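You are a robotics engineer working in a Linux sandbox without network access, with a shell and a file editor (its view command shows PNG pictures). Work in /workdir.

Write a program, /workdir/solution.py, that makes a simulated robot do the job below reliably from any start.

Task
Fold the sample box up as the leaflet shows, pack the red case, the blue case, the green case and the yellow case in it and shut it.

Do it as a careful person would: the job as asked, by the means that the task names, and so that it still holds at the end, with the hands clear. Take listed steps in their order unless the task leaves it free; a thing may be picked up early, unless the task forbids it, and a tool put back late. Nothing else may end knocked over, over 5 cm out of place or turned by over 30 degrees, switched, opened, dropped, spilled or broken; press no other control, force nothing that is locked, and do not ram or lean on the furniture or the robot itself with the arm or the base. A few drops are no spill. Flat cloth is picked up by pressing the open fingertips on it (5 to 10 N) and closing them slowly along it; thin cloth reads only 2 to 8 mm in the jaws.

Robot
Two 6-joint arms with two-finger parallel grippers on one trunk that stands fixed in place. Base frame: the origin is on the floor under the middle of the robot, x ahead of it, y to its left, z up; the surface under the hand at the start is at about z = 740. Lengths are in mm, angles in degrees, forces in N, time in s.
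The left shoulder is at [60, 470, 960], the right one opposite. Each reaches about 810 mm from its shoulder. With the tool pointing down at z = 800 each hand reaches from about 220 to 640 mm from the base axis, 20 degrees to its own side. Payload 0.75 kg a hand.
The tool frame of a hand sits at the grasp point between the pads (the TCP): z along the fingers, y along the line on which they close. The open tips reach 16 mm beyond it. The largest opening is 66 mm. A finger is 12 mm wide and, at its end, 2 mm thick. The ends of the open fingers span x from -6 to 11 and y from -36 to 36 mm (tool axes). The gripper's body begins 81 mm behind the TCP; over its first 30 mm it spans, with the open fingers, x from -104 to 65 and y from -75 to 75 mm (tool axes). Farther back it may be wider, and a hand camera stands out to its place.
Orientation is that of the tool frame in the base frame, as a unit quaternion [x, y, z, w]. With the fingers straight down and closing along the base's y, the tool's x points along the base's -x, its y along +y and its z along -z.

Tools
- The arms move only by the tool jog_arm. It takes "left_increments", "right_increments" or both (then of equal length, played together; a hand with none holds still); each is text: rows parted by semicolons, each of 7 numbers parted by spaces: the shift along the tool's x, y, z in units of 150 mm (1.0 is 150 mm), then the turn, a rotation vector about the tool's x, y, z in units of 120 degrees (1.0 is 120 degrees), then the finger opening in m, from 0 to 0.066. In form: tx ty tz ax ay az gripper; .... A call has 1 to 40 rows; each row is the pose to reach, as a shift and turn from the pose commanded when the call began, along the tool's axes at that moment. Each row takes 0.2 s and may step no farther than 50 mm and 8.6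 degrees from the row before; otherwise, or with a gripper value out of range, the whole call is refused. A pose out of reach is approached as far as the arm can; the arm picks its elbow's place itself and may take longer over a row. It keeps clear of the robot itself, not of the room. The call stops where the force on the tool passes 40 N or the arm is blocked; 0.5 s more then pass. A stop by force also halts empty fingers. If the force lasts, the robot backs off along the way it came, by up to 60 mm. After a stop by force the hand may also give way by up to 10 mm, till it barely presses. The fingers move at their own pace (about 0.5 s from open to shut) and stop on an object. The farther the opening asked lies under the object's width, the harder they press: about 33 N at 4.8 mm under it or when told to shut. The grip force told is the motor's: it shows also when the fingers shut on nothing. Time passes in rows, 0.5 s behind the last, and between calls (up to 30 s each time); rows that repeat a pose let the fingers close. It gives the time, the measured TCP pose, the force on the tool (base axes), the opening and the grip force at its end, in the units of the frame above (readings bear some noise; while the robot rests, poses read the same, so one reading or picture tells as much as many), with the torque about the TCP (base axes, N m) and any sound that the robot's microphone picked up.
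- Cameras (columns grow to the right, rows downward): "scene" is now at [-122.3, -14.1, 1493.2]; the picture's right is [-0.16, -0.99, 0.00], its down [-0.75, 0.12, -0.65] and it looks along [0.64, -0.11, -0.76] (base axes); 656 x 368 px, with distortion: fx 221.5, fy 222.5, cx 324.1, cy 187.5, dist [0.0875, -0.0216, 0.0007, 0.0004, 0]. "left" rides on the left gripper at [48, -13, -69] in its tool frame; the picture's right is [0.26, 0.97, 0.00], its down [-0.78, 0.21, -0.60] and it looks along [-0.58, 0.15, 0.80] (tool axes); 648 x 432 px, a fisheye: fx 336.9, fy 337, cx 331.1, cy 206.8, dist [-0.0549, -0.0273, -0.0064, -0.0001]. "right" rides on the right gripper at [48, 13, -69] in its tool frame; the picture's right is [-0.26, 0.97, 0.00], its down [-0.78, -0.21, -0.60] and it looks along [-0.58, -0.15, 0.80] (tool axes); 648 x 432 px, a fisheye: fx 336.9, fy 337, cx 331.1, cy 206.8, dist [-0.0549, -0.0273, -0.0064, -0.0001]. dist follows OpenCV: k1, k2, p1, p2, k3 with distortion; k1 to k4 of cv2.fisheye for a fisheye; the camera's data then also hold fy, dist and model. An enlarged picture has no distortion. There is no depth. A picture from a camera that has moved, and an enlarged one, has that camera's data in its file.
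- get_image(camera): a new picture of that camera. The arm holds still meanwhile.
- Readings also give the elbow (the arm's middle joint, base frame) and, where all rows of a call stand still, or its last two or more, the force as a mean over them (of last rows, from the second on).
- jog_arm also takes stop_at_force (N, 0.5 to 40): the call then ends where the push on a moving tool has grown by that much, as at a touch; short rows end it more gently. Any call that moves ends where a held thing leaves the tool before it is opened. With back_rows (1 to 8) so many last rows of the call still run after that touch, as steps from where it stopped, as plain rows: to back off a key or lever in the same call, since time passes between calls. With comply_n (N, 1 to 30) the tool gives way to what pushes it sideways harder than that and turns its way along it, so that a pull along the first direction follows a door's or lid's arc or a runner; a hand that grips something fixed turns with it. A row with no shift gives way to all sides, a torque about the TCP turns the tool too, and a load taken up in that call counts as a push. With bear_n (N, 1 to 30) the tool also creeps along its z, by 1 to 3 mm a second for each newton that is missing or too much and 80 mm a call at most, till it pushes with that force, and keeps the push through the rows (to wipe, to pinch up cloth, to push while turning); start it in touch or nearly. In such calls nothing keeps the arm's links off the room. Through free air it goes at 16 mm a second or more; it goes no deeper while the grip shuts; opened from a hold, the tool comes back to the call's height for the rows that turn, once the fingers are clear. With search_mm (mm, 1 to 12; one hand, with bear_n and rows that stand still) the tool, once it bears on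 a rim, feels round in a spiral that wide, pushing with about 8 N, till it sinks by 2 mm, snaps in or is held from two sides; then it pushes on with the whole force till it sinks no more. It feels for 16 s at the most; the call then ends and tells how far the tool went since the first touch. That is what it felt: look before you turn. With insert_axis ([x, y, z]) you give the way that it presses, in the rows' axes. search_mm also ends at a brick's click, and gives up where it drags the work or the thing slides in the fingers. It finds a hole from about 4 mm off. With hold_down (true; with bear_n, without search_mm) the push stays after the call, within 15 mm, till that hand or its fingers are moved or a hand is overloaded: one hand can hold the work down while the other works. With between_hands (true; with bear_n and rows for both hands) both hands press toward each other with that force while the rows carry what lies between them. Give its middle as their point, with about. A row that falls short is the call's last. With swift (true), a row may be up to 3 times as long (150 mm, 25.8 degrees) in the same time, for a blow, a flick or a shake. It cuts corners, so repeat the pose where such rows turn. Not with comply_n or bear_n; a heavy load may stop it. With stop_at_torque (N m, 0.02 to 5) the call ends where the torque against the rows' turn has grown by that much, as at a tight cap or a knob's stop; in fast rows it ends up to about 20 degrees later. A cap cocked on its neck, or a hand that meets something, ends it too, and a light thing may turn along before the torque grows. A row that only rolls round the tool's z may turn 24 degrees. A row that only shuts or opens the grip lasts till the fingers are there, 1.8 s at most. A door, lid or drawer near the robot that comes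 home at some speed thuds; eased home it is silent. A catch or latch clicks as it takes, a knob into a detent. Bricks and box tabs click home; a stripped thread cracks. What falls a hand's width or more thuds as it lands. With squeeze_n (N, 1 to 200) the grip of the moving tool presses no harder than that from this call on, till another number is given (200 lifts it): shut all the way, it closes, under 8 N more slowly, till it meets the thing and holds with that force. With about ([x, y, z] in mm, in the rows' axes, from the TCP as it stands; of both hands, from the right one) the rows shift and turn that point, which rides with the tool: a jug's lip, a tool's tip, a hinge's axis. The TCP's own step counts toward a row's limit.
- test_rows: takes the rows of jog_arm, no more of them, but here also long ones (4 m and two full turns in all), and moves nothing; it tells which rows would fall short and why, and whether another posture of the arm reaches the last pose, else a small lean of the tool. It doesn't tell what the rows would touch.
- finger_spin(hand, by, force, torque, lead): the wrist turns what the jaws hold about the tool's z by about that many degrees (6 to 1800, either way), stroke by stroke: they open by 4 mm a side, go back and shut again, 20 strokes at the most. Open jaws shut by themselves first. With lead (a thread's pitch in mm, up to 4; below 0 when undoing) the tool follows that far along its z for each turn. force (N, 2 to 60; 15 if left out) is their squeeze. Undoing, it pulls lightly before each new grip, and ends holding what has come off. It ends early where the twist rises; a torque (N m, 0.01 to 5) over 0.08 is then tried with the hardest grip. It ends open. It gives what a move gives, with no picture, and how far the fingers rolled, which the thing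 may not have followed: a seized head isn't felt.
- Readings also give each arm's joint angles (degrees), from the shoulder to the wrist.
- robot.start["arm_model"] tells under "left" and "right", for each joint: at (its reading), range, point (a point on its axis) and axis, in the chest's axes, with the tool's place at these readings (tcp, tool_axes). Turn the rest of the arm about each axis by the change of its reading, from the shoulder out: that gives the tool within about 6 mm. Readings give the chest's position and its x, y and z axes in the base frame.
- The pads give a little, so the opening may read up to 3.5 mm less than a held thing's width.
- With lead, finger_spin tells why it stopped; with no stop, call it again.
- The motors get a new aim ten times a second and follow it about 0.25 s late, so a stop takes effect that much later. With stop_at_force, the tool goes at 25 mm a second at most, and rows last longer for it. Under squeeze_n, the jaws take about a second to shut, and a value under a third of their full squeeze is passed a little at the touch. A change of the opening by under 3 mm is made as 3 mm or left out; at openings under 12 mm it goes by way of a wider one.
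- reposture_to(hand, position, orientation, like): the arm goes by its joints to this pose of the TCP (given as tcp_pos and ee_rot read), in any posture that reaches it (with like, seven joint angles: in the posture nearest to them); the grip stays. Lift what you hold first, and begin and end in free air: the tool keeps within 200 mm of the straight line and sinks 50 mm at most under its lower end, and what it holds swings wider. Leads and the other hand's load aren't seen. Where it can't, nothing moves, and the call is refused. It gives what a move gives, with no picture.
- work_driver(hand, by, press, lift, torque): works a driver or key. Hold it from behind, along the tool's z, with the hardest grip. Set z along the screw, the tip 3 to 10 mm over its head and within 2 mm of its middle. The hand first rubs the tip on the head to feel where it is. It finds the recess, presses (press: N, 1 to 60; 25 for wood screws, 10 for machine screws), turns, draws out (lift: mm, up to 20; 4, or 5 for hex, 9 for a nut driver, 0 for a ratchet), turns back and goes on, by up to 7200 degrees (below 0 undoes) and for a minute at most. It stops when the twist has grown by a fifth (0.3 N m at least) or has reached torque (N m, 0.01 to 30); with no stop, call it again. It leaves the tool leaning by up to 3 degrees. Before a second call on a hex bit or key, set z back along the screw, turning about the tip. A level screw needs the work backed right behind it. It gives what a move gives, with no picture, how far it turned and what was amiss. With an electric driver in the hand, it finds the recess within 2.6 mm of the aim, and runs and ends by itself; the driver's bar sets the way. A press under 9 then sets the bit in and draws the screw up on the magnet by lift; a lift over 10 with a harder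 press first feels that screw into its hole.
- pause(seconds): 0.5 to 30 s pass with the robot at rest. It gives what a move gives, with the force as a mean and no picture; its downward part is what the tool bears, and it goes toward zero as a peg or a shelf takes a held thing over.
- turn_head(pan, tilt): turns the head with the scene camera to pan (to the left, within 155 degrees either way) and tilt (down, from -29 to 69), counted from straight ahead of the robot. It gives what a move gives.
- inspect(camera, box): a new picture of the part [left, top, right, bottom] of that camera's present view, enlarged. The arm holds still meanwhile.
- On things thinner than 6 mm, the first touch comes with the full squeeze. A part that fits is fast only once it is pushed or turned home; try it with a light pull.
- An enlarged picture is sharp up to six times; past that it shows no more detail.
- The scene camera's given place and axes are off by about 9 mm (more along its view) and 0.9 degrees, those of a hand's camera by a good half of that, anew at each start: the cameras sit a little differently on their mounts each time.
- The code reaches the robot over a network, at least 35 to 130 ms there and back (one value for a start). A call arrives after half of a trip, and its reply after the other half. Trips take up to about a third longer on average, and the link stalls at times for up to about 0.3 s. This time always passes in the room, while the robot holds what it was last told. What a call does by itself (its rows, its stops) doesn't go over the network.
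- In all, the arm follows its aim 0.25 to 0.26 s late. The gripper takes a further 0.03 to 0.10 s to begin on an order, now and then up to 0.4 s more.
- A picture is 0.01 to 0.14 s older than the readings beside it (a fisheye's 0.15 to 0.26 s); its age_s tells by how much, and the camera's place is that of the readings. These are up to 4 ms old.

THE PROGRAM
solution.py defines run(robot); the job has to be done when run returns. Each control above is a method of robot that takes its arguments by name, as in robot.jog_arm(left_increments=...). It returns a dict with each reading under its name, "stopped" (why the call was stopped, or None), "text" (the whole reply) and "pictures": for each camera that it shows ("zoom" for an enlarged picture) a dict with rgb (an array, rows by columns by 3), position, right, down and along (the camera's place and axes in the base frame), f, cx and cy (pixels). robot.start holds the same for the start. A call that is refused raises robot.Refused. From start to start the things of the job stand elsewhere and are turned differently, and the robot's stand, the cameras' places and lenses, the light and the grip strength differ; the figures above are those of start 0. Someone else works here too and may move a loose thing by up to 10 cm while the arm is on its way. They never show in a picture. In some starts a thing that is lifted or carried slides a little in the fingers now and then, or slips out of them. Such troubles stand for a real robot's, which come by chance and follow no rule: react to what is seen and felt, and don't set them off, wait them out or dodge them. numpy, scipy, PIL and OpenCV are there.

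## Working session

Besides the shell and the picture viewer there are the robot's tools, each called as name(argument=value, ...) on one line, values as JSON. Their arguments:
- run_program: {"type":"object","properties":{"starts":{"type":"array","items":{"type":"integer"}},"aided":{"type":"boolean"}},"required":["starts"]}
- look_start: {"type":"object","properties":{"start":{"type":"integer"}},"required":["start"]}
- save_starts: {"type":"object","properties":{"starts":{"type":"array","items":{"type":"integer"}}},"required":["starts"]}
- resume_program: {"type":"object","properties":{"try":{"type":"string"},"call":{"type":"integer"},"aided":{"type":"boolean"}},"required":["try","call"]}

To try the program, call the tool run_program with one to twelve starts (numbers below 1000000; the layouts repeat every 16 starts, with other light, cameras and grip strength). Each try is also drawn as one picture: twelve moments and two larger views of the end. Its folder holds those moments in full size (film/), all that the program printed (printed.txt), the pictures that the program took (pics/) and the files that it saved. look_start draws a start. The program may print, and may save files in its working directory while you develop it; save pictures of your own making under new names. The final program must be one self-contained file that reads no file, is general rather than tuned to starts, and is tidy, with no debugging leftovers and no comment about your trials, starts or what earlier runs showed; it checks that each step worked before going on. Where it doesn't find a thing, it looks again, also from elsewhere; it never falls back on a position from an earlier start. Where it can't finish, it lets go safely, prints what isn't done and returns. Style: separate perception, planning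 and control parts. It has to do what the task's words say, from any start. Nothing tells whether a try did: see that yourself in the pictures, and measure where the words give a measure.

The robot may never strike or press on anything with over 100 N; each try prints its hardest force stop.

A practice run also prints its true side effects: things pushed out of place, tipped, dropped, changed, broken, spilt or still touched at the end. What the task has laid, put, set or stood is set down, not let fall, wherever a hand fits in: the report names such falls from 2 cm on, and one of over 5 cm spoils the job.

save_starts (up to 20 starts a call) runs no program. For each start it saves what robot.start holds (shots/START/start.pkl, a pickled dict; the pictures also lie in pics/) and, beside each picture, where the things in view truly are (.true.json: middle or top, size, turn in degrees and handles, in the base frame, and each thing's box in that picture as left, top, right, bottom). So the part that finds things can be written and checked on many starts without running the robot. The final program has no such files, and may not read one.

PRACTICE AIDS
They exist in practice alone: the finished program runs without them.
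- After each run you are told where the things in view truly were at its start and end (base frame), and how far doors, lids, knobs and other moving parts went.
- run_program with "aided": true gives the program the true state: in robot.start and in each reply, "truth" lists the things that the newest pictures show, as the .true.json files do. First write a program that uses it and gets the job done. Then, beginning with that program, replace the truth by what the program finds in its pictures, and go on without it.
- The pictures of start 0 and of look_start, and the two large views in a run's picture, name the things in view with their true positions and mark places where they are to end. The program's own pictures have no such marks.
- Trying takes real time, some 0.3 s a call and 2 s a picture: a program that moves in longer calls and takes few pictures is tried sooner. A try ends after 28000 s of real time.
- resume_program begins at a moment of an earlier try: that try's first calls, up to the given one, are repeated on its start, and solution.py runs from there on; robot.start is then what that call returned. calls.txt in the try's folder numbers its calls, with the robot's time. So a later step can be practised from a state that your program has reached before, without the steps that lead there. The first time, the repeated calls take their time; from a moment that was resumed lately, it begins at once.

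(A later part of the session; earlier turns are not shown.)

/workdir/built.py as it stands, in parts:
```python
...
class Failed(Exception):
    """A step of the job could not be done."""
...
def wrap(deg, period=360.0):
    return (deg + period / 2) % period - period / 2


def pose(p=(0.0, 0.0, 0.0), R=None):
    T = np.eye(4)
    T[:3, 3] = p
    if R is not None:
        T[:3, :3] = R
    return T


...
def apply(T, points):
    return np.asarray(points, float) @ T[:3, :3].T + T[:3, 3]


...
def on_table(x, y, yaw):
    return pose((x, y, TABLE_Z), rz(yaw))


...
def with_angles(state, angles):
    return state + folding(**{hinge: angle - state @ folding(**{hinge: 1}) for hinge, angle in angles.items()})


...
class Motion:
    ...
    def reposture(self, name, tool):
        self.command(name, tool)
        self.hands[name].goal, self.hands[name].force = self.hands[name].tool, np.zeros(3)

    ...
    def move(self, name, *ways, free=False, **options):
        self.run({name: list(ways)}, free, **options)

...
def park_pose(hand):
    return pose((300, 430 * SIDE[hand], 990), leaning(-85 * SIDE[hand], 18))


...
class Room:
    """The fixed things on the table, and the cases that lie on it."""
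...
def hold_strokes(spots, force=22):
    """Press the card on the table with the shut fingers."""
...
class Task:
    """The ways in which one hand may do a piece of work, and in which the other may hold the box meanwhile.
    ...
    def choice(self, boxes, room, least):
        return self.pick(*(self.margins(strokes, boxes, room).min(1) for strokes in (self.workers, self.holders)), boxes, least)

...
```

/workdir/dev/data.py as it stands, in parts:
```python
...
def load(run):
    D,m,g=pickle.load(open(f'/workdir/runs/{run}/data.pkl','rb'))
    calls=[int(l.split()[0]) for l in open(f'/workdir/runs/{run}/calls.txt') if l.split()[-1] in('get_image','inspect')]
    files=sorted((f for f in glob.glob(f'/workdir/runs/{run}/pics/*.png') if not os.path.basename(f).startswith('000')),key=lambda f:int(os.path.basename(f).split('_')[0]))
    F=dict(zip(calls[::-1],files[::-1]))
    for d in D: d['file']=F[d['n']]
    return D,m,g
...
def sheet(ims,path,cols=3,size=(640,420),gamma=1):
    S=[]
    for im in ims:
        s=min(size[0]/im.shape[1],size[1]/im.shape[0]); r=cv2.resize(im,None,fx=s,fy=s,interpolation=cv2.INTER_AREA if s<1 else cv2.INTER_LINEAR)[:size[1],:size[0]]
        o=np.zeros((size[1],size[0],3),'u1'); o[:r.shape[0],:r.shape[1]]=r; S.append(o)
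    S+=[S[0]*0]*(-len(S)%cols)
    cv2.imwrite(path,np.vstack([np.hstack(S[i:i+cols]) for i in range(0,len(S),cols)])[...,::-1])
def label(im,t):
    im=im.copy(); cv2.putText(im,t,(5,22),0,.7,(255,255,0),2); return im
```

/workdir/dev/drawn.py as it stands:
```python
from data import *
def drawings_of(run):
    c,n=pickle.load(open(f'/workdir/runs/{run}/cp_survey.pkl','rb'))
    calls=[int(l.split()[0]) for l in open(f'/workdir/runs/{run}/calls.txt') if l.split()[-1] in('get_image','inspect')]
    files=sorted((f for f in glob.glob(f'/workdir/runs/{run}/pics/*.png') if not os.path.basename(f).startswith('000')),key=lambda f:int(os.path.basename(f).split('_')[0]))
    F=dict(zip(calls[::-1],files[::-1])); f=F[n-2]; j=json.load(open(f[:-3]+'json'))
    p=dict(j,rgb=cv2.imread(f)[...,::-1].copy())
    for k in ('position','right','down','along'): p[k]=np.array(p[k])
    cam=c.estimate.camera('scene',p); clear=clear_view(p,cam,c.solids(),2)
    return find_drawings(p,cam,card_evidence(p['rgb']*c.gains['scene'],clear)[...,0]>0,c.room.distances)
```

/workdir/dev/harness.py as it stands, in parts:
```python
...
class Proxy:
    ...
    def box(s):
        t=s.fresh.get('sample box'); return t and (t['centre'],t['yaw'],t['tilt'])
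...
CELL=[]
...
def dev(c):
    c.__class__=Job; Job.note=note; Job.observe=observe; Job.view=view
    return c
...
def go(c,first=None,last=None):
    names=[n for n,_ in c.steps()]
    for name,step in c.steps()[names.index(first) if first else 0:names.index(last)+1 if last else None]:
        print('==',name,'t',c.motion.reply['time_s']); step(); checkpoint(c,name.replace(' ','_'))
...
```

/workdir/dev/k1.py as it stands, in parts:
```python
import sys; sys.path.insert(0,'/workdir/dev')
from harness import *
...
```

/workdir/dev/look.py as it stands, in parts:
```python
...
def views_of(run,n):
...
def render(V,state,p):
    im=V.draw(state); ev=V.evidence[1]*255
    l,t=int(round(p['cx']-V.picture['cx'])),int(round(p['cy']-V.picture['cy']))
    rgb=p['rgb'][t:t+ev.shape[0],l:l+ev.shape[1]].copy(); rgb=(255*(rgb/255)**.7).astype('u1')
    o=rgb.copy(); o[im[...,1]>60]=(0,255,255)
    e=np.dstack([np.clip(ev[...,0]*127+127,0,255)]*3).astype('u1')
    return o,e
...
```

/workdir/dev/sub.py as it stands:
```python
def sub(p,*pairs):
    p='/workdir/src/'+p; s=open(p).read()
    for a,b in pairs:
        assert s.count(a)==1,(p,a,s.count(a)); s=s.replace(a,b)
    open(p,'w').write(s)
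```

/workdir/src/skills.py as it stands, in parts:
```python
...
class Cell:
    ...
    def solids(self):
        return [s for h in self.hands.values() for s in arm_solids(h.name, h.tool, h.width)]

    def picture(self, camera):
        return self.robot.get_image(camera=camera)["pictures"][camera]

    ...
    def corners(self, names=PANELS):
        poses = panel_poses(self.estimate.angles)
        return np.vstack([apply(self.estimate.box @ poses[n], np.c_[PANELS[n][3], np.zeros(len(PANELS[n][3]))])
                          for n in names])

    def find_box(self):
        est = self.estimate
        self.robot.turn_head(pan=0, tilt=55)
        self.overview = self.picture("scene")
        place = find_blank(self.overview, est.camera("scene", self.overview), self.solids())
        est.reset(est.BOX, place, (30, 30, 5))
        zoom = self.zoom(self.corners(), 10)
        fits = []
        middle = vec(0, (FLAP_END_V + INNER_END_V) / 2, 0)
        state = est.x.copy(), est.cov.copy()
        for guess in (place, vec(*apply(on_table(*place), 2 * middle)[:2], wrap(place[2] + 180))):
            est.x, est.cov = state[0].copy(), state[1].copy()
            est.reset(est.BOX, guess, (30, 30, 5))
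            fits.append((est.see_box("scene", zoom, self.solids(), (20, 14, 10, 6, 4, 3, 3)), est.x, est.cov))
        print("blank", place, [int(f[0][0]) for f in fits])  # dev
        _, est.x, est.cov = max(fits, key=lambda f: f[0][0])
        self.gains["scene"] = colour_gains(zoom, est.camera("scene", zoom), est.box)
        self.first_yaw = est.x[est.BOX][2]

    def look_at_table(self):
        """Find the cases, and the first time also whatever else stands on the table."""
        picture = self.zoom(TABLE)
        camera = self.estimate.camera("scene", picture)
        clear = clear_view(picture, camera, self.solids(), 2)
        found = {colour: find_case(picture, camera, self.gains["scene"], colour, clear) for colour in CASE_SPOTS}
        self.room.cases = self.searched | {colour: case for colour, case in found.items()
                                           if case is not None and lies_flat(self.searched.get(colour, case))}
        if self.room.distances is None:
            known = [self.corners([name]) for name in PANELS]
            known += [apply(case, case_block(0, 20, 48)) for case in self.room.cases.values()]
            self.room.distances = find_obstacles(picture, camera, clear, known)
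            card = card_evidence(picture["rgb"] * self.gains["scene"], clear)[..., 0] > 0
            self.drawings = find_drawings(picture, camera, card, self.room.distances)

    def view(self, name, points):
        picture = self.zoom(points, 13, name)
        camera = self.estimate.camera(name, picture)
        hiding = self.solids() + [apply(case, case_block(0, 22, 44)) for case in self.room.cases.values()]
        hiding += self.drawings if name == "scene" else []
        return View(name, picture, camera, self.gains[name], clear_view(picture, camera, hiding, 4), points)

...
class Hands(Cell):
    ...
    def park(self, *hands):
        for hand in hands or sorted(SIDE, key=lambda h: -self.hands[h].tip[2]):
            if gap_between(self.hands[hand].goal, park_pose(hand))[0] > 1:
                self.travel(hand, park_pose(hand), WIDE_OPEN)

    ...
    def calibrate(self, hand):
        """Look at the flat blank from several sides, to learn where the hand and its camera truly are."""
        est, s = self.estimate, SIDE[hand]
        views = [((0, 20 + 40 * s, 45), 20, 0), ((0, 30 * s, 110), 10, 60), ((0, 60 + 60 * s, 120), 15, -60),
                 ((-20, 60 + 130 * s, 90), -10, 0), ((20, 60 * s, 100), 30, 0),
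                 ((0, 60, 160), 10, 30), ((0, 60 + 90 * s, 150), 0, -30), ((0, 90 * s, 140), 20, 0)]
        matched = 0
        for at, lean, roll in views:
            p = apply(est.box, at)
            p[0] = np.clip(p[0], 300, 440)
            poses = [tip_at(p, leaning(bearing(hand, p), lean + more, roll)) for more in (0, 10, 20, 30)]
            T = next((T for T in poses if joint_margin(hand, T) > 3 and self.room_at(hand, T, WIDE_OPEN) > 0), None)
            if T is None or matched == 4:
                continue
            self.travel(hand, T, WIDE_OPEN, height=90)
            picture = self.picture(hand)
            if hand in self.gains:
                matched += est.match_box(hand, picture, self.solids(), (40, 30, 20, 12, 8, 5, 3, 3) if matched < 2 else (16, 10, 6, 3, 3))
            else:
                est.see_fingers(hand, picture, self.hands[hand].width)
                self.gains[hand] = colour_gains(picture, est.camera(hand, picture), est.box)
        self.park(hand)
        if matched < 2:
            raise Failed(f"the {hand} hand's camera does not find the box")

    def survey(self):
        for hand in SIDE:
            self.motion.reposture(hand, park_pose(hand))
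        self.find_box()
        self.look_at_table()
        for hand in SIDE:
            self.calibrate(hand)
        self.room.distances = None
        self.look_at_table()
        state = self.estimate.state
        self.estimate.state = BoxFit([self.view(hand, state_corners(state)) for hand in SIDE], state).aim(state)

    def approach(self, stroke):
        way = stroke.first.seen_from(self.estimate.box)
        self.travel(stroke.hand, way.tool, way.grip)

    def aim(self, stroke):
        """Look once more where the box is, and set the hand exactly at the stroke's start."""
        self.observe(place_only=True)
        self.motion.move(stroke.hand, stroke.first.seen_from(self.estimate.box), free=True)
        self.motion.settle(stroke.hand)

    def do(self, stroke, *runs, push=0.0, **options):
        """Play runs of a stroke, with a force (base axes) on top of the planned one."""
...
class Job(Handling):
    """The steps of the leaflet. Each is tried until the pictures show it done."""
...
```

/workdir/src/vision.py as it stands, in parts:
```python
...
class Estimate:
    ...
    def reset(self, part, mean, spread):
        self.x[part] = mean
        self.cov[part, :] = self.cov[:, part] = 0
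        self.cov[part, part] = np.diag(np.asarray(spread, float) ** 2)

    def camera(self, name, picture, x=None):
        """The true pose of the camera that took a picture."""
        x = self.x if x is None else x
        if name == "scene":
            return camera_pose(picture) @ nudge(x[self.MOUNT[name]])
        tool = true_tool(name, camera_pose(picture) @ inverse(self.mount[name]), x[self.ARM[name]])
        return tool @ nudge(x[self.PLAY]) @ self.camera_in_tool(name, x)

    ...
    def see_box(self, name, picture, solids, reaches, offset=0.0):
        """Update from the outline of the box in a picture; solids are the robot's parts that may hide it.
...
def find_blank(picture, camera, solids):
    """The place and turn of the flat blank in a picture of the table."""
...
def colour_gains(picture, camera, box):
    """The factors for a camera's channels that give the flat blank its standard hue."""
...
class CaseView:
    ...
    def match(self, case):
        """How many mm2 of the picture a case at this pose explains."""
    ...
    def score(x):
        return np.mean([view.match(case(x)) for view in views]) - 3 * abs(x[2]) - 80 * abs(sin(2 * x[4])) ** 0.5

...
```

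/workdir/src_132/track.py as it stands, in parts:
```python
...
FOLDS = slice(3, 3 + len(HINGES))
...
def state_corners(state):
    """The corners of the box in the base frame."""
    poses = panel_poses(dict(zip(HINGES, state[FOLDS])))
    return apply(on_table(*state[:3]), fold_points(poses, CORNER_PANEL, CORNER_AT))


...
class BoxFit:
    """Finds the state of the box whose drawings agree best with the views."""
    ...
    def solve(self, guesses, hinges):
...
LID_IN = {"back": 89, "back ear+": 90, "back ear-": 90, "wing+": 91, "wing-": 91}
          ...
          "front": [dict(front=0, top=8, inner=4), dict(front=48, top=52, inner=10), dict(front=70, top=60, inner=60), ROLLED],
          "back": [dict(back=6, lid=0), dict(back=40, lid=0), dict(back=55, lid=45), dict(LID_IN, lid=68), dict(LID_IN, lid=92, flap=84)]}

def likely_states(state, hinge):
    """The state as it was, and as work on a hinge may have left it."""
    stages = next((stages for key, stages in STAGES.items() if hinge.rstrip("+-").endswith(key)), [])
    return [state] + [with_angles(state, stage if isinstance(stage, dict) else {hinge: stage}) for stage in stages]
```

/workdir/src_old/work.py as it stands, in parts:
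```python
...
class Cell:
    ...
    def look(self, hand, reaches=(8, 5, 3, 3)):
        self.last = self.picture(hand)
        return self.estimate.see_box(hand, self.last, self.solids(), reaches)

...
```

```bash
cd /workdir; grep -h "^blank" runs/1[123][0-9]_start*/out.txt | sed 's/.*\] \[/[/' | tr '\n' ' '; echo; sed -n '/def see_box/,/def match_box/p' src/vision.py; sed -n '/^def colour_gains/,/^def /p' src/vision.py
```

```text
blank [312.  16.  33.] 0.64 [260, 36] blank [376. -64. -33.] 0.8 [367, 61] blank [344. -84.  12.] 0.77 [282, 69] blank [440. -64.  30.] 0.81 [382, 49] blank [404.  72.  12.] 0.9 [412, 39] [355, 45] [436, 55] [373, 39] [315, 55] [408, 39] [258, 38] [368, 71] [441, 67] [270, 52] [275, 57] [282, 40] [362, 66] [448, 50] [426, 69] [430, 63] [400, 52] [282, 50] [447, 64] [341, 46] [311, 52] [438, 61] 
    def see_box(self, name, picture, solids, reaches, offset=0.0):
        """Update from the outline of the box in a picture; solids are the robot's parts that may hide it.
        Gives how many points of the outline fit, and how many should be seen."""
        self.reset(self.PLAY, 0, (0.7, 0.7, 0.5, 0.15, 0.15, 0.15))
        image = brownness(picture["rgb"])
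        clear = clear_view(picture, self.camera(name, picture), solids, 4 + reaches[0] // 4)
        level = max(np.percentile(image[clear > 0], 95) / 2.5, 10) if clear.any() else 10
        folded = {}

        def view(x):
            key = x[self.ANGLES].tobytes()
            if key not in folded:
                folded[key] = panel_poses(dict(zip(HINGES, x[self.ANGLES])))
            return inverse(self.camera(name, picture, x)) @ on_table(*x[self.BOX]), folded[key]

        def measure(x, reach):
            to_camera, poses = view(x)
            eye = inverse(to_camera)[:3, 3]
            faces = np.array([CARD * (apply(inverse(poses[p]), eye)[2] > CARD / 2) for p in PANELS])
            keep = ~RIM_IS_CREASE
            panel = RIM_PANEL[keep]
            flat = np.c_[RIM_AT[keep], faces[panel]]
            out = np.c_[RIM_NORMAL[keep], np.zeros(len(flat))]
            at, beside, ahead = (fold_points(poses, panel, flat + d) for d in (0, out, np.cross(UP, out)))
            inner = fold_points(poses, panel, flat - 0.3 * out)
            outer = fold_points(poses, panel, flat + 1.5 * out)
            behind, what = first_hits(poses, eye, outer - eye)
            shown = (first_hits(poses, eye, inner - eye)[0] > 0.999) & ((what < 0) | (what == panel))
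            p, p_out, p_ahead = (project(picture, apply(to_camera, a)) for a in (at, beside, ahead))
            n = unit(p_ahead - p)[:, ::-1] * (1, -1)
            across = ((p_out - p) * n).sum(1)
            n *= np.sign(across)[:, None]
            shown &= (apply(to_camera, at)[:, 2] > 20) & (np.abs(across) > 0.2) & (sample(clear, p, 0) > 0)
            panel, flat, p, n, edge = panel[shown], flat[shown], p[shown], n[shown], RIM_EDGE[keep][shown]
            self.expected = len(p)
            if not len(p):
                return None, ()
            offset, found = falling_edges(image, clear, p, n, reach, level)
            panel, flat, target, n, edge = (a[found] for a in (panel, flat, p + n * offset[:, None], n, edge))

            def miss(y):
                T, P = view(y)
                return ((project(picture, apply(T, fold_points(P, panel, flat))) - target) * n).sum(1)
            return miss, 1 / np.maximum(np.bincount(edge)[edge] / 1.5, 3) if len(edge) else ()

        parts = [self.MOUNT[name], self.BOX] + ([self.ARM[name], self.PLAY] if name in SIDE else [])
        free = [i for part in parts for i in range(part.start, part.stop)]
        free += [i for i in range(self.ANGLES.start, self.ANGLES.stop) if self.cov[i, i] > 0.01]
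        misses = self.refine(measure, free, reaches, offset)
        self.x[self.PLAY] = 0
        return np.sum(np.abs(misses) < 1.2), self.expected


def table_view(picture, camera, xs, ys, z):
    """The pixels at which the picture shows a grid of points at one height."""
    X, Y = np.meshgrid(xs, ys, indexing="ij")
    return project(picture, apply(inverse(camera), np.stack([X, Y, np.full_like(X, z)], -1))).astype("f4")


def find_blank(picture, camera, solids):
    """The place and turn of the flat blank in a picture of the table."""
    cell, half = 4.0, 85
    xs, ys = np.arange(-240, 1100, cell), np.arange(-760, 760, cell)
    pixels = table_view(picture, camera, xs, ys, TABLE_Z + CARD)
    rgb = cv2.remap(picture["rgb"], pixels, None, cv2.INTER_LINEAR).astype("f4")
    seen = cv2.remap(clear_view(picture, camera, solids, 2), pixels, None, cv2.INTER_NEAREST) > 0
    r, g, b = rgb[..., 0], rgb[..., 1], rgb[..., 2]
    card = (r > 55) & (r - b > 0.24 * r) & (g > 0.62 * r) & (g < 0.92 * r) & (b > 0.3 * r)
    evidence = (np.where(card, 1, -1) * seen).astype("f4")
    best = (-np.inf,)
    for yaw in np.arange(-180, 180, 3.0):
        shape = np.zeros((2 * half + 1,) * 2, np.uint8)
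        for _, _, _, outline in PANELS.values():
            corners = outline @ rz(yaw)[:2, :2].T / cell + half
            cv2.fillPoly(shape, [np.round(corners[:, ::-1] * 16).astype(np.int32)], 1, shift=4)
        template = 2 * shape.astype("f4") - cv2.dilate(shape, np.ones((9, 9), np.uint8))
        scores = cv2.matchTemplate(evidence, template, cv2.TM_CCORR)
        i, j = np.unravel_index(scores.argmax(), scores.shape)
        if scores[i, j] > best[0]:
            best = (scores[i, j], xs[i + half], ys[j + half], yaw)
    return vec(*best[1:])


CARD_COLOUR = vec(200, 166, 120)
COLOURED_DEPTH = 7.0        # a case's coloured lid reaches this far down
CASE_HUES = {                # hues, and the least saturation at each
    "red": ((-16, 14), (0.36, 0.42)), "blue": ((195, 240), (0.3, 0.3)), "green": ((105, 165), (0.26, 0.26)),
    "yellow": ((37, 52, 68), (0.65, 0.26, 0.26))}
MAP_CELL = 4.0
MAP_X, MAP_Y = np.arange(160, 900, MAP_CELL), np.arange(-660, 660, MAP_CELL)


def colour_gains(picture, camera, box):
    """The factors for a camera's channels that give the flat blank its standard hue."""
    points = [(u, v, CARD) for u in range(-80, 81, 8) for v in range(-60, 250, 8)]
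    pixels = project(picture, apply(inverse(camera) @ box, points))
    rgb = np.stack([sample(picture["rgb"][..., k], pixels, 0) for k in range(3)], 1).astype(float)
    rgb = rgb[(rgb[:, 0] - rgb[:, 2] > 0.2 * rgb[:, 0]) & (rgb[:, 0] > 0.7 * np.percentile(rgb[:, 0], 90))]
    gains = CARD_COLOUR / np.median(rgb, 0)
    return gains / gains.mean()


def colour_mask(rgb, colour):
    hue, saturation, value = cv2.split(cv2.cvtColor(cv2.GaussianBlur(rgb.astype("f4"), (0, 0), 0.8), cv2.COLOR_RGB2HSV))
    return (saturation > np.interp(wrap(hue - 120) + 120, *CASE_HUES[colour], left=1, right=1)) & (value > 55)


def find_case(picture, camera, gains, colour, clear, near=None):
    """The pose of a case (its origin under its middle) that best explains a patch of its colour, or None."""
    mask = (colour_mask(picture["rgb"] * gains, colour) & (clear > 0)).astype("f4")
    xs, ys = (MAP_X, MAP_Y) if near is None else (np.arange(-140, 140, 2.0) + at for at in near[:2])
    cell = xs[1] - xs[0]
    pixels = table_view(picture, camera, xs, ys, TABLE_Z + CASE_HEIGHT - 2)
    top = cv2.remap(mask, pixels, None, cv2.INTER_LINEAR)
    inner, outer = (cv2.boxFilter(top, -1, (int(mm / cell) | 1,) * 2) * mm ** 2 for mm in (50, 100))
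    scores = (inner - 2 * (outer - inner)) / CASE_WIDTH ** 2
    i, j = np.unravel_index(scores.argmax(), scores.shape)
    if scores[i, j] < 0.2:
        return None
    xs, ys = (np.arange(-44, 44, 0.5) + at for at in (xs[i], ys[j]))
    top = cv2.remap(mask, table_view(picture, camera, xs, ys, TABLE_Z + CASE_HEIGHT), None, cv2.INTER_LINEAR)
    count, labels, stats, _ = cv2.connectedComponentsWithStats((top > 0.5).astype(np.uint8))
    patches = [k for k in range(1, count) if stats[k, 4] > 0.15 * stats[1:, 4].max()]
    rows, columns = np.nonzero(np.isin(labels, patches))
    hull = cv2.convexHull(np.c_[xs[rows], ys[columns]].astype("f4"))[:, 0]
    skirt = COLOURED_DEPTH * (camera[:2, 3] - hull.mean(0)) / (camera[2, 3] - TABLE_Z - CASE_HEIGHT)
    best = None
    for yaw in np.arange(0, 90, 1.0):
        axes = rz(yaw)[:2, :2]
        low, high = (hull @ axes).min(0) - np.minimum(skirt @ axes, 0), (hull @ axes).max(0) - np.maximum(skirt @ axes, 0)
        if best is None or np.sum(high - low) < best[0].sum():
            best = (high - low, axes @ (low + high) / 2, yaw)
    size, middle, yaw = best
    return on_table(*middle, yaw) if np.abs(size - CASE_WIDTH).max() < 11 else None


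class CaseView:
    """What an enlarged picture shows of a case that may lie any way up: its coloured lid and its white base."""

    def __init__(self, picture, camera, gains, colour, clear):
        self.picture, self.camera = picture, camera
        rgb = cv2.GaussianBlur((picture["rgb"] * gains).astype("f4"), (0, 0), 0.8)
        low, high = rgb.min(2), rgb.max(2)
        self.coloured = colour_mask(rgb, colour) & (clear > 0)
        self.white = (low > 0.78 * high) & (low > 0.42 * np.percentile(high, 99.8)) & (clear > 0)
        either = self.white | self.coloured
        self.worth = (clear > 0) * np.stack([0 * low, 1.0 * either + self.white - 1, 3.0 * self.coloured + either - 2, 2.0 * either - 1])

    def locate(self, free):
        """Where on the free part of the map most of the case's colours are, and how many mm2 they cover."""
        pixels = table_view(self.picture, self.camera, MAP_X, MAP_Y, TABLE_Z + CASE_HEIGHT)
        top = cv2.remap((self.white + 3.0 * self.coloured).astype("f4"), pixels, None, cv2.INTER_LINEAR) * free
        inner, outer = (cv2.boxFilter(top, -1, (cells, cells), normalize=False) for cells in (15, 25))
        scores = cv2.GaussianBlur(2 * inner - outer, (0, 0), 2)
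        i, j = np.unravel_index(scores.argmax(), scores.shape)
        return vec(MAP_X[i], MAP_Y[j]), scores[i, j] * MAP_CELL ** 2

    def match(self, case):
        """How many mm2 of the picture a case at this pose explains."""
        T = inverse(self.camera) @ case
        eye, split = inverse(T)[:3, 3], CASE_HEIGHT - COLOURED_DEPTH
        parts = [(1, case_block(0, split, CASE_WIDTH - 1.5)), (2, case_block(split))][::1 if eye[2] > split else -1]
        parts += [(3, case_block(CASE_HEIGHT, CASE_HEIGHT, 30))] * int(eye[2] > CASE_HEIGHT)
        drawn = np.zeros(self.worth.shape[1:], np.uint8)
        for kind, solid in parts:
            corners = np.clip(project(self.picture, apply(T, solid)), -2000, 2000)
            cv2.fillConvexPoly(drawn, cv2.convexHull(np.rint(16 * corners).astype(np.int32)), kind, shift=4)
        x, y, w, h = cv2.boundingRect(drawn)
        worth = np.take_along_axis(self.worth[:, y:y + h, x:x + w], drawn[None, y:y + h, x:x + w], 0)
        return worth.sum() * (T[2, 3] / self.picture["f"]) ** 2


def fit_case(views, near):
    """The pose of a case, any way up, that best explains these views of it; and the mm2 that it explains."""
    def case(x):
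        return pose(abs(x[2]) * UP) @ on_table(*x[[0, 1, 3]]) @ resting_case(x[4])

    def score(x):
        return np.mean([view.match(case(x)) for view in views]) - 3 * abs(x[2]) - 80 * abs(sin(2 * x[4])) ** 0.5

    def climb(x, sizes, steps):
        best = score(x)
        for size in sizes:
            moved = True
            while moved:
                moved = False
                for step in (*steps, *-steps):
                    if (value := score(x + size * step)) > best:
                        best, x, moved = value, x + size * step, True
        return best, x

    steps = np.diag([1.0, 1, 1, 2.5, 3.75])
    tilts = [(tilt, yaw) for tilt in (0, 30, 60, 90, 120, 150, 180) for yaw in range(0, 360 if tilt % 180 else 90, 22)]
    fits = [climb(vec(*near, 0, yaw, tilt), (6,), steps[:2]) for tilt, yaw in tilts]
    fits = [climb(x, (8, 4, 2, 1), steps) for _, x in sorted(fits, key=lambda fit: -fit[0])[:8]]
    best, x = max(fits, key=lambda fit: fit[0])
    if abs(wrap(x[4], 90)) < 10:
        x[4] -= wrap(x[4], 90)
    print("   fit", x, best)  # dev
    return case(x), best


def find_obstacles(picture, camera, clear, known):
    """For each cell of the map, the distance to the nearest thing that stands on the table, apart from
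    the known ones, which are given as convex solids."""
    clear = clear.copy()
    for solid in known:
        blot_out(clear, picture, apply(inverse(camera), solid))
    clear = cv2.erode(clear, np.ones((7, 7), np.uint8))
    pixels = table_view(picture, camera, MAP_X, MAP_Y, TABLE_Z)
    light = cv2.remap(picture["rgb"].max(2) * clear, pixels, None, cv2.INTER_NEAREST)
    things = (light > 1.9 * np.percentile(light[light > 0], 35)).astype(np.uint8)
    things = cv2.morphologyEx(things, cv2.MORPH_OPEN, np.ones((3, 3), np.uint8))
    things = cv2.morphologyEx(things, cv2.MORPH_CLOSE, np.ones((9, 9), np.uint8))
    return MAP_CELL * (cv2.distanceTransform(1 - things, cv2.DIST_L2, 5) - cv2.distanceTransform(things, cv2.DIST_L2, 5))


def find_drawings(picture, camera, card, distances):
    """The patches on the things that stand on the table where the picture seems to show card, such as
    the leaflet's drawings: as outlines on the table that cover the same pixels."""
    card = cv2.remap(card.astype(np.uint8), table_view(picture, camera, MAP_X, MAP_Y, TABLE_Z), None, cv2.INTER_NEAREST)
    outlines, _ = cv2.findContours(card * (distances < 0), cv2.RETR_EXTERNAL, cv2.CHAIN_APPROX_SIMPLE)
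    return [np.c_[MAP_X[cells[:, 0, 1]], MAP_Y[cells[:, 0, 0]], np.full(len(cells), TABLE_Z)]
            for cells in outlines if cv2.contourArea(cells) > 20]
def colour_gains(picture, camera, box):
    """The factors for a camera's channels that give the flat blank its standard hue."""
    points = [(u, v, CARD) for u in range(-80, 81, 8) for v in range(-60, 250, 8)]
    pixels = project(picture, apply(inverse(camera) @ box, points))
    rgb = np.stack([sample(picture["rgb"][..., k], pixels, 0) for k in range(3)], 1).astype(float)
    rgb = rgb[(rgb[:, 0] - rgb[:, 2] > 0.2 * rgb[:, 0]) & (rgb[:, 0] > 0.7 * np.percentile(rgb[:, 0], 90))]
    gains = CARD_COLOUR / np.median(rgb, 0)
    return gains / gains.mean()


def colour_mask(rgb, colour):
```

```bash
cd /workdir; cat > /tmp/e.py <<'EOF'
import sys; sys.path.insert(0,'/workdir/dev')
p='/workdir/src/skills.py'; s=open(p).read()
a=s.index("    def find_box(self):"); b=s.index("    def look_at_table(self):")
s=s[:a]+'''    def find_box(self):
        """Find the flat blank, whichever way round it lies. The head stays where it has seen it from."""
        est = self.estimate
        prior = est.x.copy(), est.cov.copy()
        middle = vec(0, (FLAP_END_V + INNER_END_V) / 2, 0)
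        for pan, tilt in ((0, 55), (0, 48), (15, 55), (-15, 55)):
            est.x, est.cov = prior[0].copy(), prior[1].copy()
            self.robot.turn_head(pan=pan, tilt=tilt)
            self.overview = self.picture("scene")
            place = find_blank(self.overview, est.camera("scene", self.overview), self.solids())
            est.reset(est.BOX, place, (30, 30, 5))
            zoom = self.zoom(self.corners(), 10)
            for guess in (place, vec(*apply(on_table(*place), 2 * middle)[:2], wrap(place[2] + 180))):
                est.x, est.cov = prior[0].copy(), prior[1].copy()
                est.reset(est.BOX, guess, (30, 30, 5))
                fitting, _ = est.see_box("scene", zoom, self.solids(), (20, 14, 10, 6, 4, 3, 3))
                print("blank", place, fitting)  # dev
                if fitting > 130:
                    self.gains["scene"] = colour_gains(zoom, est.camera("scene", zoom), est.box)
                    self.first_yaw = est.x[est.BOX][2]
                    return
        raise Failed("the flat box is not to be seen")

'''+s[b:]
a=s.index("        self.park(hand)\n        if matched < 2:"); b=s.index("    def approach(self, stroke):")
s=s[:a]+'''        self.park(hand)
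        return matched >= 2

    def survey(self):
        """Find the blank and calibrate both hands on it; all over again if it is moved meanwhile."""
        est = self.estimate
        prior = est.x.copy(), est.cov.copy()
        for hand in SIDE:
            self.motion.reposture(hand, park_pose(hand))
        for _ in range(4):
            est.x, est.cov, self.gains, self.room = prior[0].copy(), prior[1].copy(), {}, Room(None, {})
            self.find_box()
            self.look_at_table()
            calibrated = all(self.calibrate(hand) for hand in SIDE)
            state = est.state
            moved = BoxFit([self.view("scene", state_corners(state))], state).place(state) - state
            print("moved", calibrated, moved[:3])  # dev
            if calibrated and np.abs(moved[:3]) @ (1, 1, 3) < 12:
                self.room.distances = None
                self.look_at_table()
                est.state = BoxFit([self.view(hand, state_corners(state)) for hand in SIDE], state).aim(state)
                return
        raise Failed("the hands' cameras do not find the box")

'''+s[b:]
s=s.replace('''to learn where the hand and its camera truly are."""''','''to learn where the hand and its camera truly are.
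        False if the pictures do not match."""''')
open(p,'w').write(s)
from sub import sub
sub('track.py',("dict(back=55, lid=45), dict(LID_IN, lid=68), dict(LID_IN, lid=92, flap=84)]}","dict(back=55, lid=45), dict(back=82, lid=55),\n                   dict(LID_IN, lid=68), dict(LID_IN, lid=92, flap=84)]}"))
EOF
python3 /tmp/e.py; cd dev; python3 -c "
from drawn import *
dr=drawings_of('132_start79')
import look
D,m,g=load('132_start79')
for d in D:
    if d['cam']=='scene': d['solids']=d['solids']+dr
for n in (872,888,946,964,1000,1076,1150):
    vs=look.views_of('132_start79',n); st=vs[0][2]; d=vs[0][1]
    fit=BoxFit([v[0] for v in vs],st); s=fit.solve(likely_states(st,d['hinges'][0]),d['hinges'])
    print(n,s[:3],{k:(round(a),round(d['angles'][k])) for k,a in zip(HINGES,s[FOLDS]) if k in('back','lid','flap')})
"
cd ..; cat > solution.py <<'EOF'
import sys; sys.path.insert(0,'/workdir/dev')
from harness import *
@guarded
def run(robot):
    c=dev(Job(Proxy(robot))); CELL.append(c)
    cal=Job.calibrate; done=[]
    def calibrate(self,hand):
        ok=cal(self,hand); print('calibrated',hand,ok)
        if not done:
            done.append(1); est=self.estimate
            s=Task(hold_strokes([(0,60)],14)); s.workers=[w for w in s.workers if w.hand==hand]; w,_=s.choice(est.box[None],self.room,2)
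            self.approach(w); self.do(w,'press'); H=self.hands[hand]
            self.motion.move(hand,Way(pose((15,45,0))@H.goal,force=(0,0,-14),pace=10),Way(pose((15,45,25))@H.goal)); self.park(hand)
        return ok
    Job.calibrate=calibrate
    c.survey(); go(c,'side+','side+')
EOF
```

```text
872 [419.5 -72.3  14.9] {'back': (39, 40), 'lid': (1, 0), 'flap': (62, 67)}
888 [420.2 -75.3  14.6] {'back': (90, 91), 'lid': (68, 66), 'flap': (66, 67)}
946 [422.4 -83.2  14.5] {'back': (55, 80), 'lid': (46, 54), 'flap': (49, 22)}
964 [421.7 -75.6  13.9] {'back': (89, 85), 'lid': (68, 74), 'flap': (37, 22)}
1000 [420.9 -44.7   8.1] {'back': (58, 85), 'lid': (46, 56), 'flap': (34, 11)}
1076 [442.  -94.8   4.2] {'back': (53, 87), 'lid': (46, 88), 'flap': (31, -9)}
1150 [ 452.6 -157.4   -5.5] {'back': (58, 74), 'lid': (41, 58), 'flap': (38, -18)}
```

run_program(starts=[72,66], aided=true)

```text
start 72: the program ran to its end; ended at 203 s after 118 calls; force stops 0; side effects: none; picture: runs/134_start72/film.png
truly, at the start (base frame, mm): sample box middle [363.0, -74.0, 741.0], turned -17.0 degrees; red case middle [429.0, -392.0, 749.0], turned -37.0 degrees; sample box inside top [364.0, -72.0, 743.0], turned -17.0 degrees; blue case middle [541.0, -288.0, 749.0], turned -83.0 degrees; green case middle [338.0, 269.0, 749.0], turned 91.0 degrees; yellow case middle [564.0, 254.0, 749.0], turned -135.0 degrees; sample box left back ear middle [282.0, 53.0, 741.0], turned to 0.0 degrees (shut 90.0, open 0.0); sample box left lid wing middle [319.0, 144.0, 741.0], turned to 0.0 degrees (shut 90.0, open 0.0); sample box back wall middle [391.0, 21.0, 741.0], turned to -0.0 degrees (shut 90.0, open 0.0); sample box lid middle [418.0, 111.0, 741.0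], turned to 0.0 degrees (shut 90.0, open 0.0); sample box front wall middle [335.0, -169.0, 741.0], turned to -0.0 degrees (shut 90.0, open 0.0); sample box wall top middle [328.0, -194.0, 741.0], turned to -0.0 degrees (shut 90.0, open 0.0); sample box inner wall middle [321.0, -218.0, 741.0], turned to 0.0 degrees (shut 90.0, open 0.0); sample box right front ear middle [444.0, -204.0, 741.0], turned to -0.0 degrees (shut 90.0, open 0.0); sample box left side middle [254.0, -42.0, 741.0], turned to 0.0 degrees (shut 90.0, open 0.0); sample box lid flap middle [444.0, 197.0, 741.0], turned to 0.0 degrees (shut 90.0, open 0.0)
truly, at the end (base frame, mm): sample box middle [365.0, -38.0, 741.0], turned -18.0 degrees; red case middle [429.0, -392.0, 749.0], turned -37.0 degrees; sample box inside top [366.0, -37.0, 743.0], turned -18.0 degrees; blue case middle [541.0, -288.0, 749.0], turned -83.0 degrees; green case middle [338.0, 269.0, 749.0], turned 91.0 degrees; yellow case middle [564.0, 254.0, 749.0], turned -135.0 degrees; sample box left lid wing middle [327.0, 180.0, 742.0], turned to -0.0 degrees (shut 90.0, open 0.0); sample box lid flap middle [452.0, 230.0, 741.0], turned to -0.0 degrees (shut 90.0, open 0.0); sample box inner wall middle [318.0, -182.0, 742.0], turned to -0.0 degrees (shut 90.0, open 0.0); sample box wall top middle [326.0, -158.0, 742.0], turned to -0.0 degrees (shut 90.0, open 0.0); sample box right front ear middle [427.0, -165.0, 764.0], turned to -9.7 degrees (shut 90.0, open 0.0); sample box front wall middle [334.0, -133.0, 742.0], turned to 0.1 degrees (shut 90.0, open 0.0); sample box lid middle [425.0, 145.0, 742.0], turned to -0.0 degrees (shut 90.0, open 0.0); sample box left back ear middle [287.0, 91.0, 742.0], turned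 to 0.2 degrees (shut 90.0, open 0.0); sample box left front ear middle [225.0, -100.0, 742.0], turned to -0.0 degrees (shut 90.0, open 0.0)
truly, parts that move: sample box left back ear turns from 90 (shut) to 0 (open) degrees: 0 at the start, 0 to 0.2 on the way, 0.2 at the end; sample box left lid wing turns from 90 (shut) to 0 (open) degrees: 0 at the start, 0 to 0 on the way, -0 at the end; sample box back wall turns from 90 (shut) to 0 (open) degrees: -0 at the start, -0 to 0.2 on the way, 0 at the end; sample box lid turns from 90 (shut) to 0 (open) degrees: 0 at the start, -0.1 to 0 on the way, -0 at the end; sample box front wall turns from 90 (shut) to 0 (open) degrees: -0 at the start, -0 to 0.2 on the way, 0.1 at the end; sample box wall top turns from 90 (shut) to 0 (open) degrees: -0 at the start, -0 to -0 on the way, -0 at the end; sample box inner wall turns from 90 (shut) to 0 (open) degrees: 0 at the start, 0 to 0 on the way, -0 at the end; sample box right front ear turns from 90 (shut) to 0 (open) degrees: -0 at the start, -24.9 to -0 on the way, -9.7 at the end

start 66: the program ran to its end; ended at 317 s after 189 calls; force stops 0; side effects: none; picture: runs/134_start66/film.png
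truly, at the start (base frame, mm): sample box middle [483.0, -17.0, 741.0], turned 19.0 degrees; red case middle [450.0, -264.0, 749.0], turned 104.0 degrees; sample box inside top [483.0, -15.0, 743.0], turned 19.0 degrees; blue case middle [598.0, -248.0, 749.0], turned -10.0 degrees; green case middle [405.0, 351.0, 749.0], turned 118.0 degrees; yellow case middle [551.0, 347.0, 749.0], turned -27.0 degrees; sample box left front ear middle [409.0, -150.0, 741.0], turned to -0.0 degrees (shut 90.0, open 0.0); sample box left side middle [375.0, -54.0, 741.0], turned to 0.0 degrees (shut 90.0, open 0.0); sample box front wall middle [516.0, -111.0, 741.0], turned to -0.0 degrees (shut 90.0, open 0.0); sample box wall top middle [524.0, -135.0, 741.0], turned to -0.0 degrees (shut 90.0, open 0.0); sample box inner wall middle [533.0, -159.0, 741.0], turned to 0.0 degrees (shut 90.0, open 0.0); sample box left back ear middle [343.0, 39.0, 741.0], turned to 0.0 degrees (shut 90.0, open 0.0); sample box left lid wing middle [321.0, 134.0, 741.0], turned to 0.0 degrees (shut 90.0, open 0.0); sample box back wall middle [451.0, 77.0, 741.0], turned to -0.0 degrees (shut 90.0, open 0.0); sample box lid middle [420.0, 166.0, 741.0], turned to 0.0 degrees (shut 90.0, open 0.0); sample box lid flap middle [390.0, 250.0, 741.0], turned to 0.0 degrees (shut 90.0, open 0.0)
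truly, at the end (base frame, mm): sample box middle [353.0, -42.0, 741.0], turned -3.0 degrees; red case middle [450.0, -264.0, 749.0], turned 104.0 degrees; sample box inside top [353.0, -41.0, 743.0], turned -3.0 degrees; blue case middle [598.0, -248.0, 749.0], turned -10.0 degrees; green case middle [405.0, 351.0, 749.0], turned 118.0 degrees; yellow case middle [551.0, 347.0, 749.0], turned -27.0 degrees; sample box lid flap middle [367.0, 240.0, 742.0], turned to 0.1 degrees (shut 90.0, open 0.0); sample box inner wall middle [345.0, -193.0, 742.0], turned to 0.0 degrees (shut 90.0, open 0.0); sample box left lid wing middle [259.0, 159.0, 742.0], turned to 0.3 degrees (shut 90.0, open 0.0); sample box wall top middle [347.0, -167.0, 742.0], turned to 0.0 degrees (shut 90.0, open 0.0); sample box lid middle [363.0, 151.0, 742.0], turned to 0.0 degrees (shut 90.0, open 0.0); sample box front wall middle [348.0, -142.0, 742.0], turned to 0.1 degrees (shut 90.0, open 0.0); sample box left front ear middle [234.0, -138.0, 742.0], turned to 0.2 degrees (shut 90.0, open 0.0); sample box right front ear middle [442.0, -149.0, 764.0], turned to -0.5 degrees (shut 90.0, open 0.0); sample box right lid wing middle [467.0, 148.0, 742.0], turned to 0.3 degrees (shut 90.0, open 0.0); sample box left back ear middle [244.0, 62.0, 742.0], turned to 1.3 degrees (shut 90.0, open 0.0)
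truly, parts that move: sample box left front ear turns from 90 (shut) to 0 (open) degrees: -0 at the start, -0 to 0.2 on the way, 0.2 at the end; sample box left side turns from 90 (shut) to 0 (open) degrees: 0 at the start, 0 to 0.3 on the way, 0.3 at the end; sample box front wall turns from 90 (shut) to 0 (open) degrees: -0 at the start, -0 to 0.5 on the way, 0.1 at the end; sample box wall top turns from 90 (shut) to 0 (open) degrees: -0 at the start, -0 to -0 on the way, 0 at the end; sample box inner wall turns from 90 (shut) to 0 (open) degrees: 0 at the start, 0 to 0 on the way, 0 at the end; sample box left back ear turns from 90 (shut) to 0 (open) degrees: 0 at the start, 0 to 1.4 on the way, 1.3 at the end; sample box left lid wing turns from 90 (shut) to 0 (open) degrees: 0 at the start, 0 to 0.3 on the way, 0.3 at the end; sample box back wall turns from 90 (shut) to 0 (open) degrees: -0 at the start, -0 to 0.1 on the way, 0 at the end
```

```bash
cd /workdir; for s in 72 66; do grep -v "tip\|slide" runs/134_start$s/out.txt | cut -c1-150; done
```

```text
blank [376. -56. -15.] 426
   match left 0.76
   match left 0.79
   match left 0.75
   match left 0.97
calibrated left True
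   match right 0.89
   match right 0.97
   match right 0.91
   match right 0.94
calibrated right True
moved True [ 7.  33.1 -0.3]
blank [380. -24. -18.] 433
   match left 0.8
   match left 0.8
   match left 0.94
   match left 0.97
calibrated left True
   match right 0.84
   match right 0.95
   match right 0.87
   match right 0.95
calibrated right True
moved True [ 0.7  0.  -0.2]
== side+ t 115.9
sync 88 [371. -35. -18.] err [ 0.9 -0.6  0.4]  side+:20/20
sync 118 [370. -34. -18.] err [ 0.1 -0.5 -0.1]  fe+:0/-10 side+:85/85 be+:0/-10
CHECKPOINT side+ call 118
CHECKPOINT end call 118
blank [520.  -4.  21.] 441
   match left 0.98
   match left 0.87
   match left 0.88
   match left 0.88
calibrated left True
   match right 0.94
   match right 0.84
   match right 0.89
   match right 0.8
calibrated right True
moved True [10.1 32.  -0.5]
blank [528.  24.  21.] 440
   match left 0.96
   match left 0.86
   match left 0.86
   match left 0.87
calibrated left True
   match right 0.98
   match right 0.86
   match right 0.88
   match right 0.87
calibrated right True
moved True [1.1 0.4 0. ]
== side+ t 113.8
   slid to [345.8 -42.6  -3.1] for [342.5 -35. ] -4.62 2 hands
sync 100 [384. -32.   5.] err [ 1.6 -1.6  0.3]  
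   slid to [356.4 -37.5  -3.9] for [355. -35.] -4.62 2 hands
sync 130 [367. -36.  -0.] err [ 1.9 -1.9 -0.2]  
sync 155 [364. -36.  -1.] err [ 3.5 -1.5  0.4]  side+:21/20
aim  159 [364. -36.  -1.] err [ 3.5 -1.5  0.4]  
sync 189 [356. -37.  -3.] err [ 0.1 -2.4  0.4]  side+:83/83
CHECKPOINT side+ call 189
CHECKPOINT end call 189
```

```bash
cd /workdir/dev; python3 - <<'EOF'
from drawn import *
dr=drawings_of('132_start79')
import look
from look import *
D,m,g=load('132_start79')
for d in D:
    if d['cam']=='scene': d['solids']=d['solids']+dr
ims=[]
for n in (946,):
    vs=look.views_of('132_start79',n); st=vs[0][2]; d=vs[0][1]
    fit=BoxFit([v[0] for v in vs],st); s=fit.solve(likely_states(st,d['hinges'][0]),d['hinges'])
    tr=fit.place(with_angles(s,d['angles']))
    print([v[0].score(s,1) for v in vs],[v[0].score(tr,1) for v in vs],d['angles'],d['box'])
    for V,d,_,p in vs:
        a,e=render(V,s,p); b,_=render(V,tr,p); ims+=[label(a,'fit %d'%n),label(b,'true'),e]
sheet(ims,'/workdir/look.png',3,(420,300))
EOF
```

```text
[np.float32(84287.59), np.float32(111603.35)] [np.float32(77507.875), np.float32(62730.688)] {'wing+': 101.8, 'lid': 54.5, 'back ear+': 89.4, 'front ear-': 89.6, 'back': 79.8, 'inner': 90.8, 'top': 88.3, 'front': 89.3, 'flap': 22.4, 'side-': 89.1, 'front ear+': 89.6, 'back ear-': 91.8, 'side+': 90.1, 'wing-': 96.1} {'name': 'sample box', 'centre': [422.0, -76.0, 741.0], 'size': [183.0, 153.0, 3.0], 'yaw': 15.0, 'tilt': 0, 'foot_top_z': [740.0, 743.0]}
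```

View /workdir/look.png

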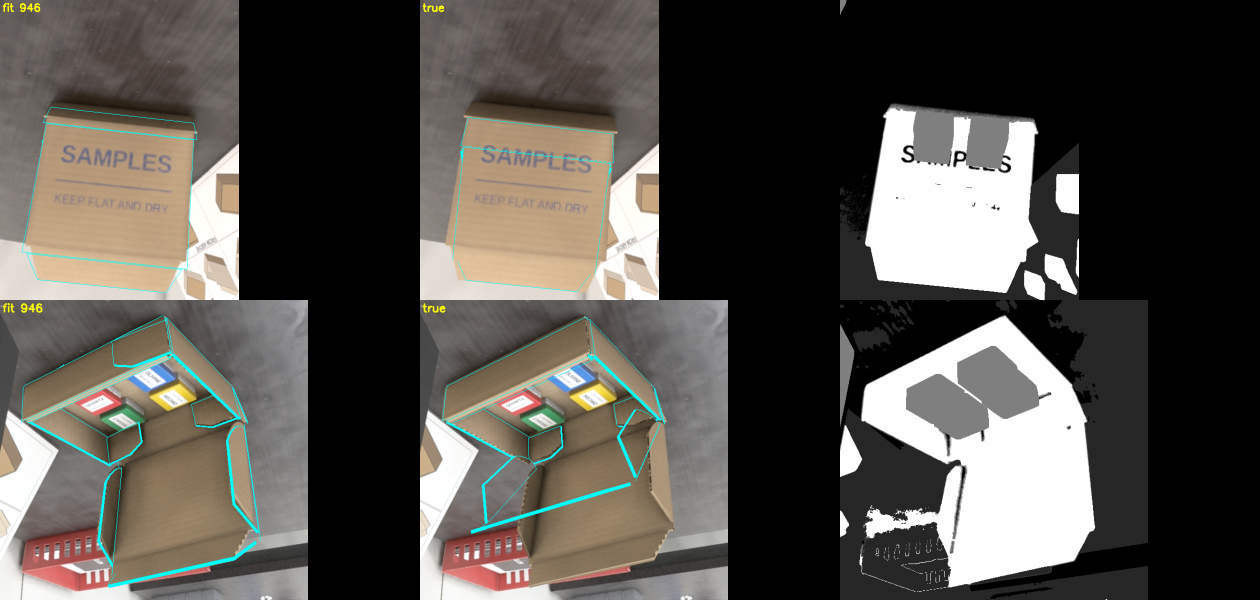

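```bash
cd /workdir; cat > /tmp/e.py <<'EOF'
import sys; sys.path.insert(0,'/workdir/dev')
from sub import sub
sub('track.py',("dict(back=55, lid=45), dict(back=82, lid=55),\n                   dict(LID_IN, lid=68), dict(LID_IN, lid=92, flap=84)]}","dict(back=55, lid=45), dict(LID_IN, lid=68), dict(LID_IN, lid=92, flap=84)]}"))
EOF
python3 /tmp/e.py; python3 build.py && cp built.py solution.py && cp -r src src_135 && cp built.py built_135.py; grep -n "print\|# dev\|open(" solution.py; head -12 solution.py
```

```text
unused: []
unknown: []
2646 lines; longest 144
2641:        print(f"Stopped: {reason}. Not done: {', '.join(name for name, _ in todo)}.")
2645:            print("The hands could not be taken clear.")
"""Folds the sample box as its leaflet shows, packs the four cases in it and shuts it.

The file goes from models (geometry, arms, box) over perception, control and planning to the skills that join them.
The arms' and cameras' errors are learnt from the flat blank first. From then on the place and the hinge angles of
the box are fitted to pictures after every stroke, and each step is repeated until they show it done.
"""
import collections
import contextlib
import functools
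import itertools
import re
```

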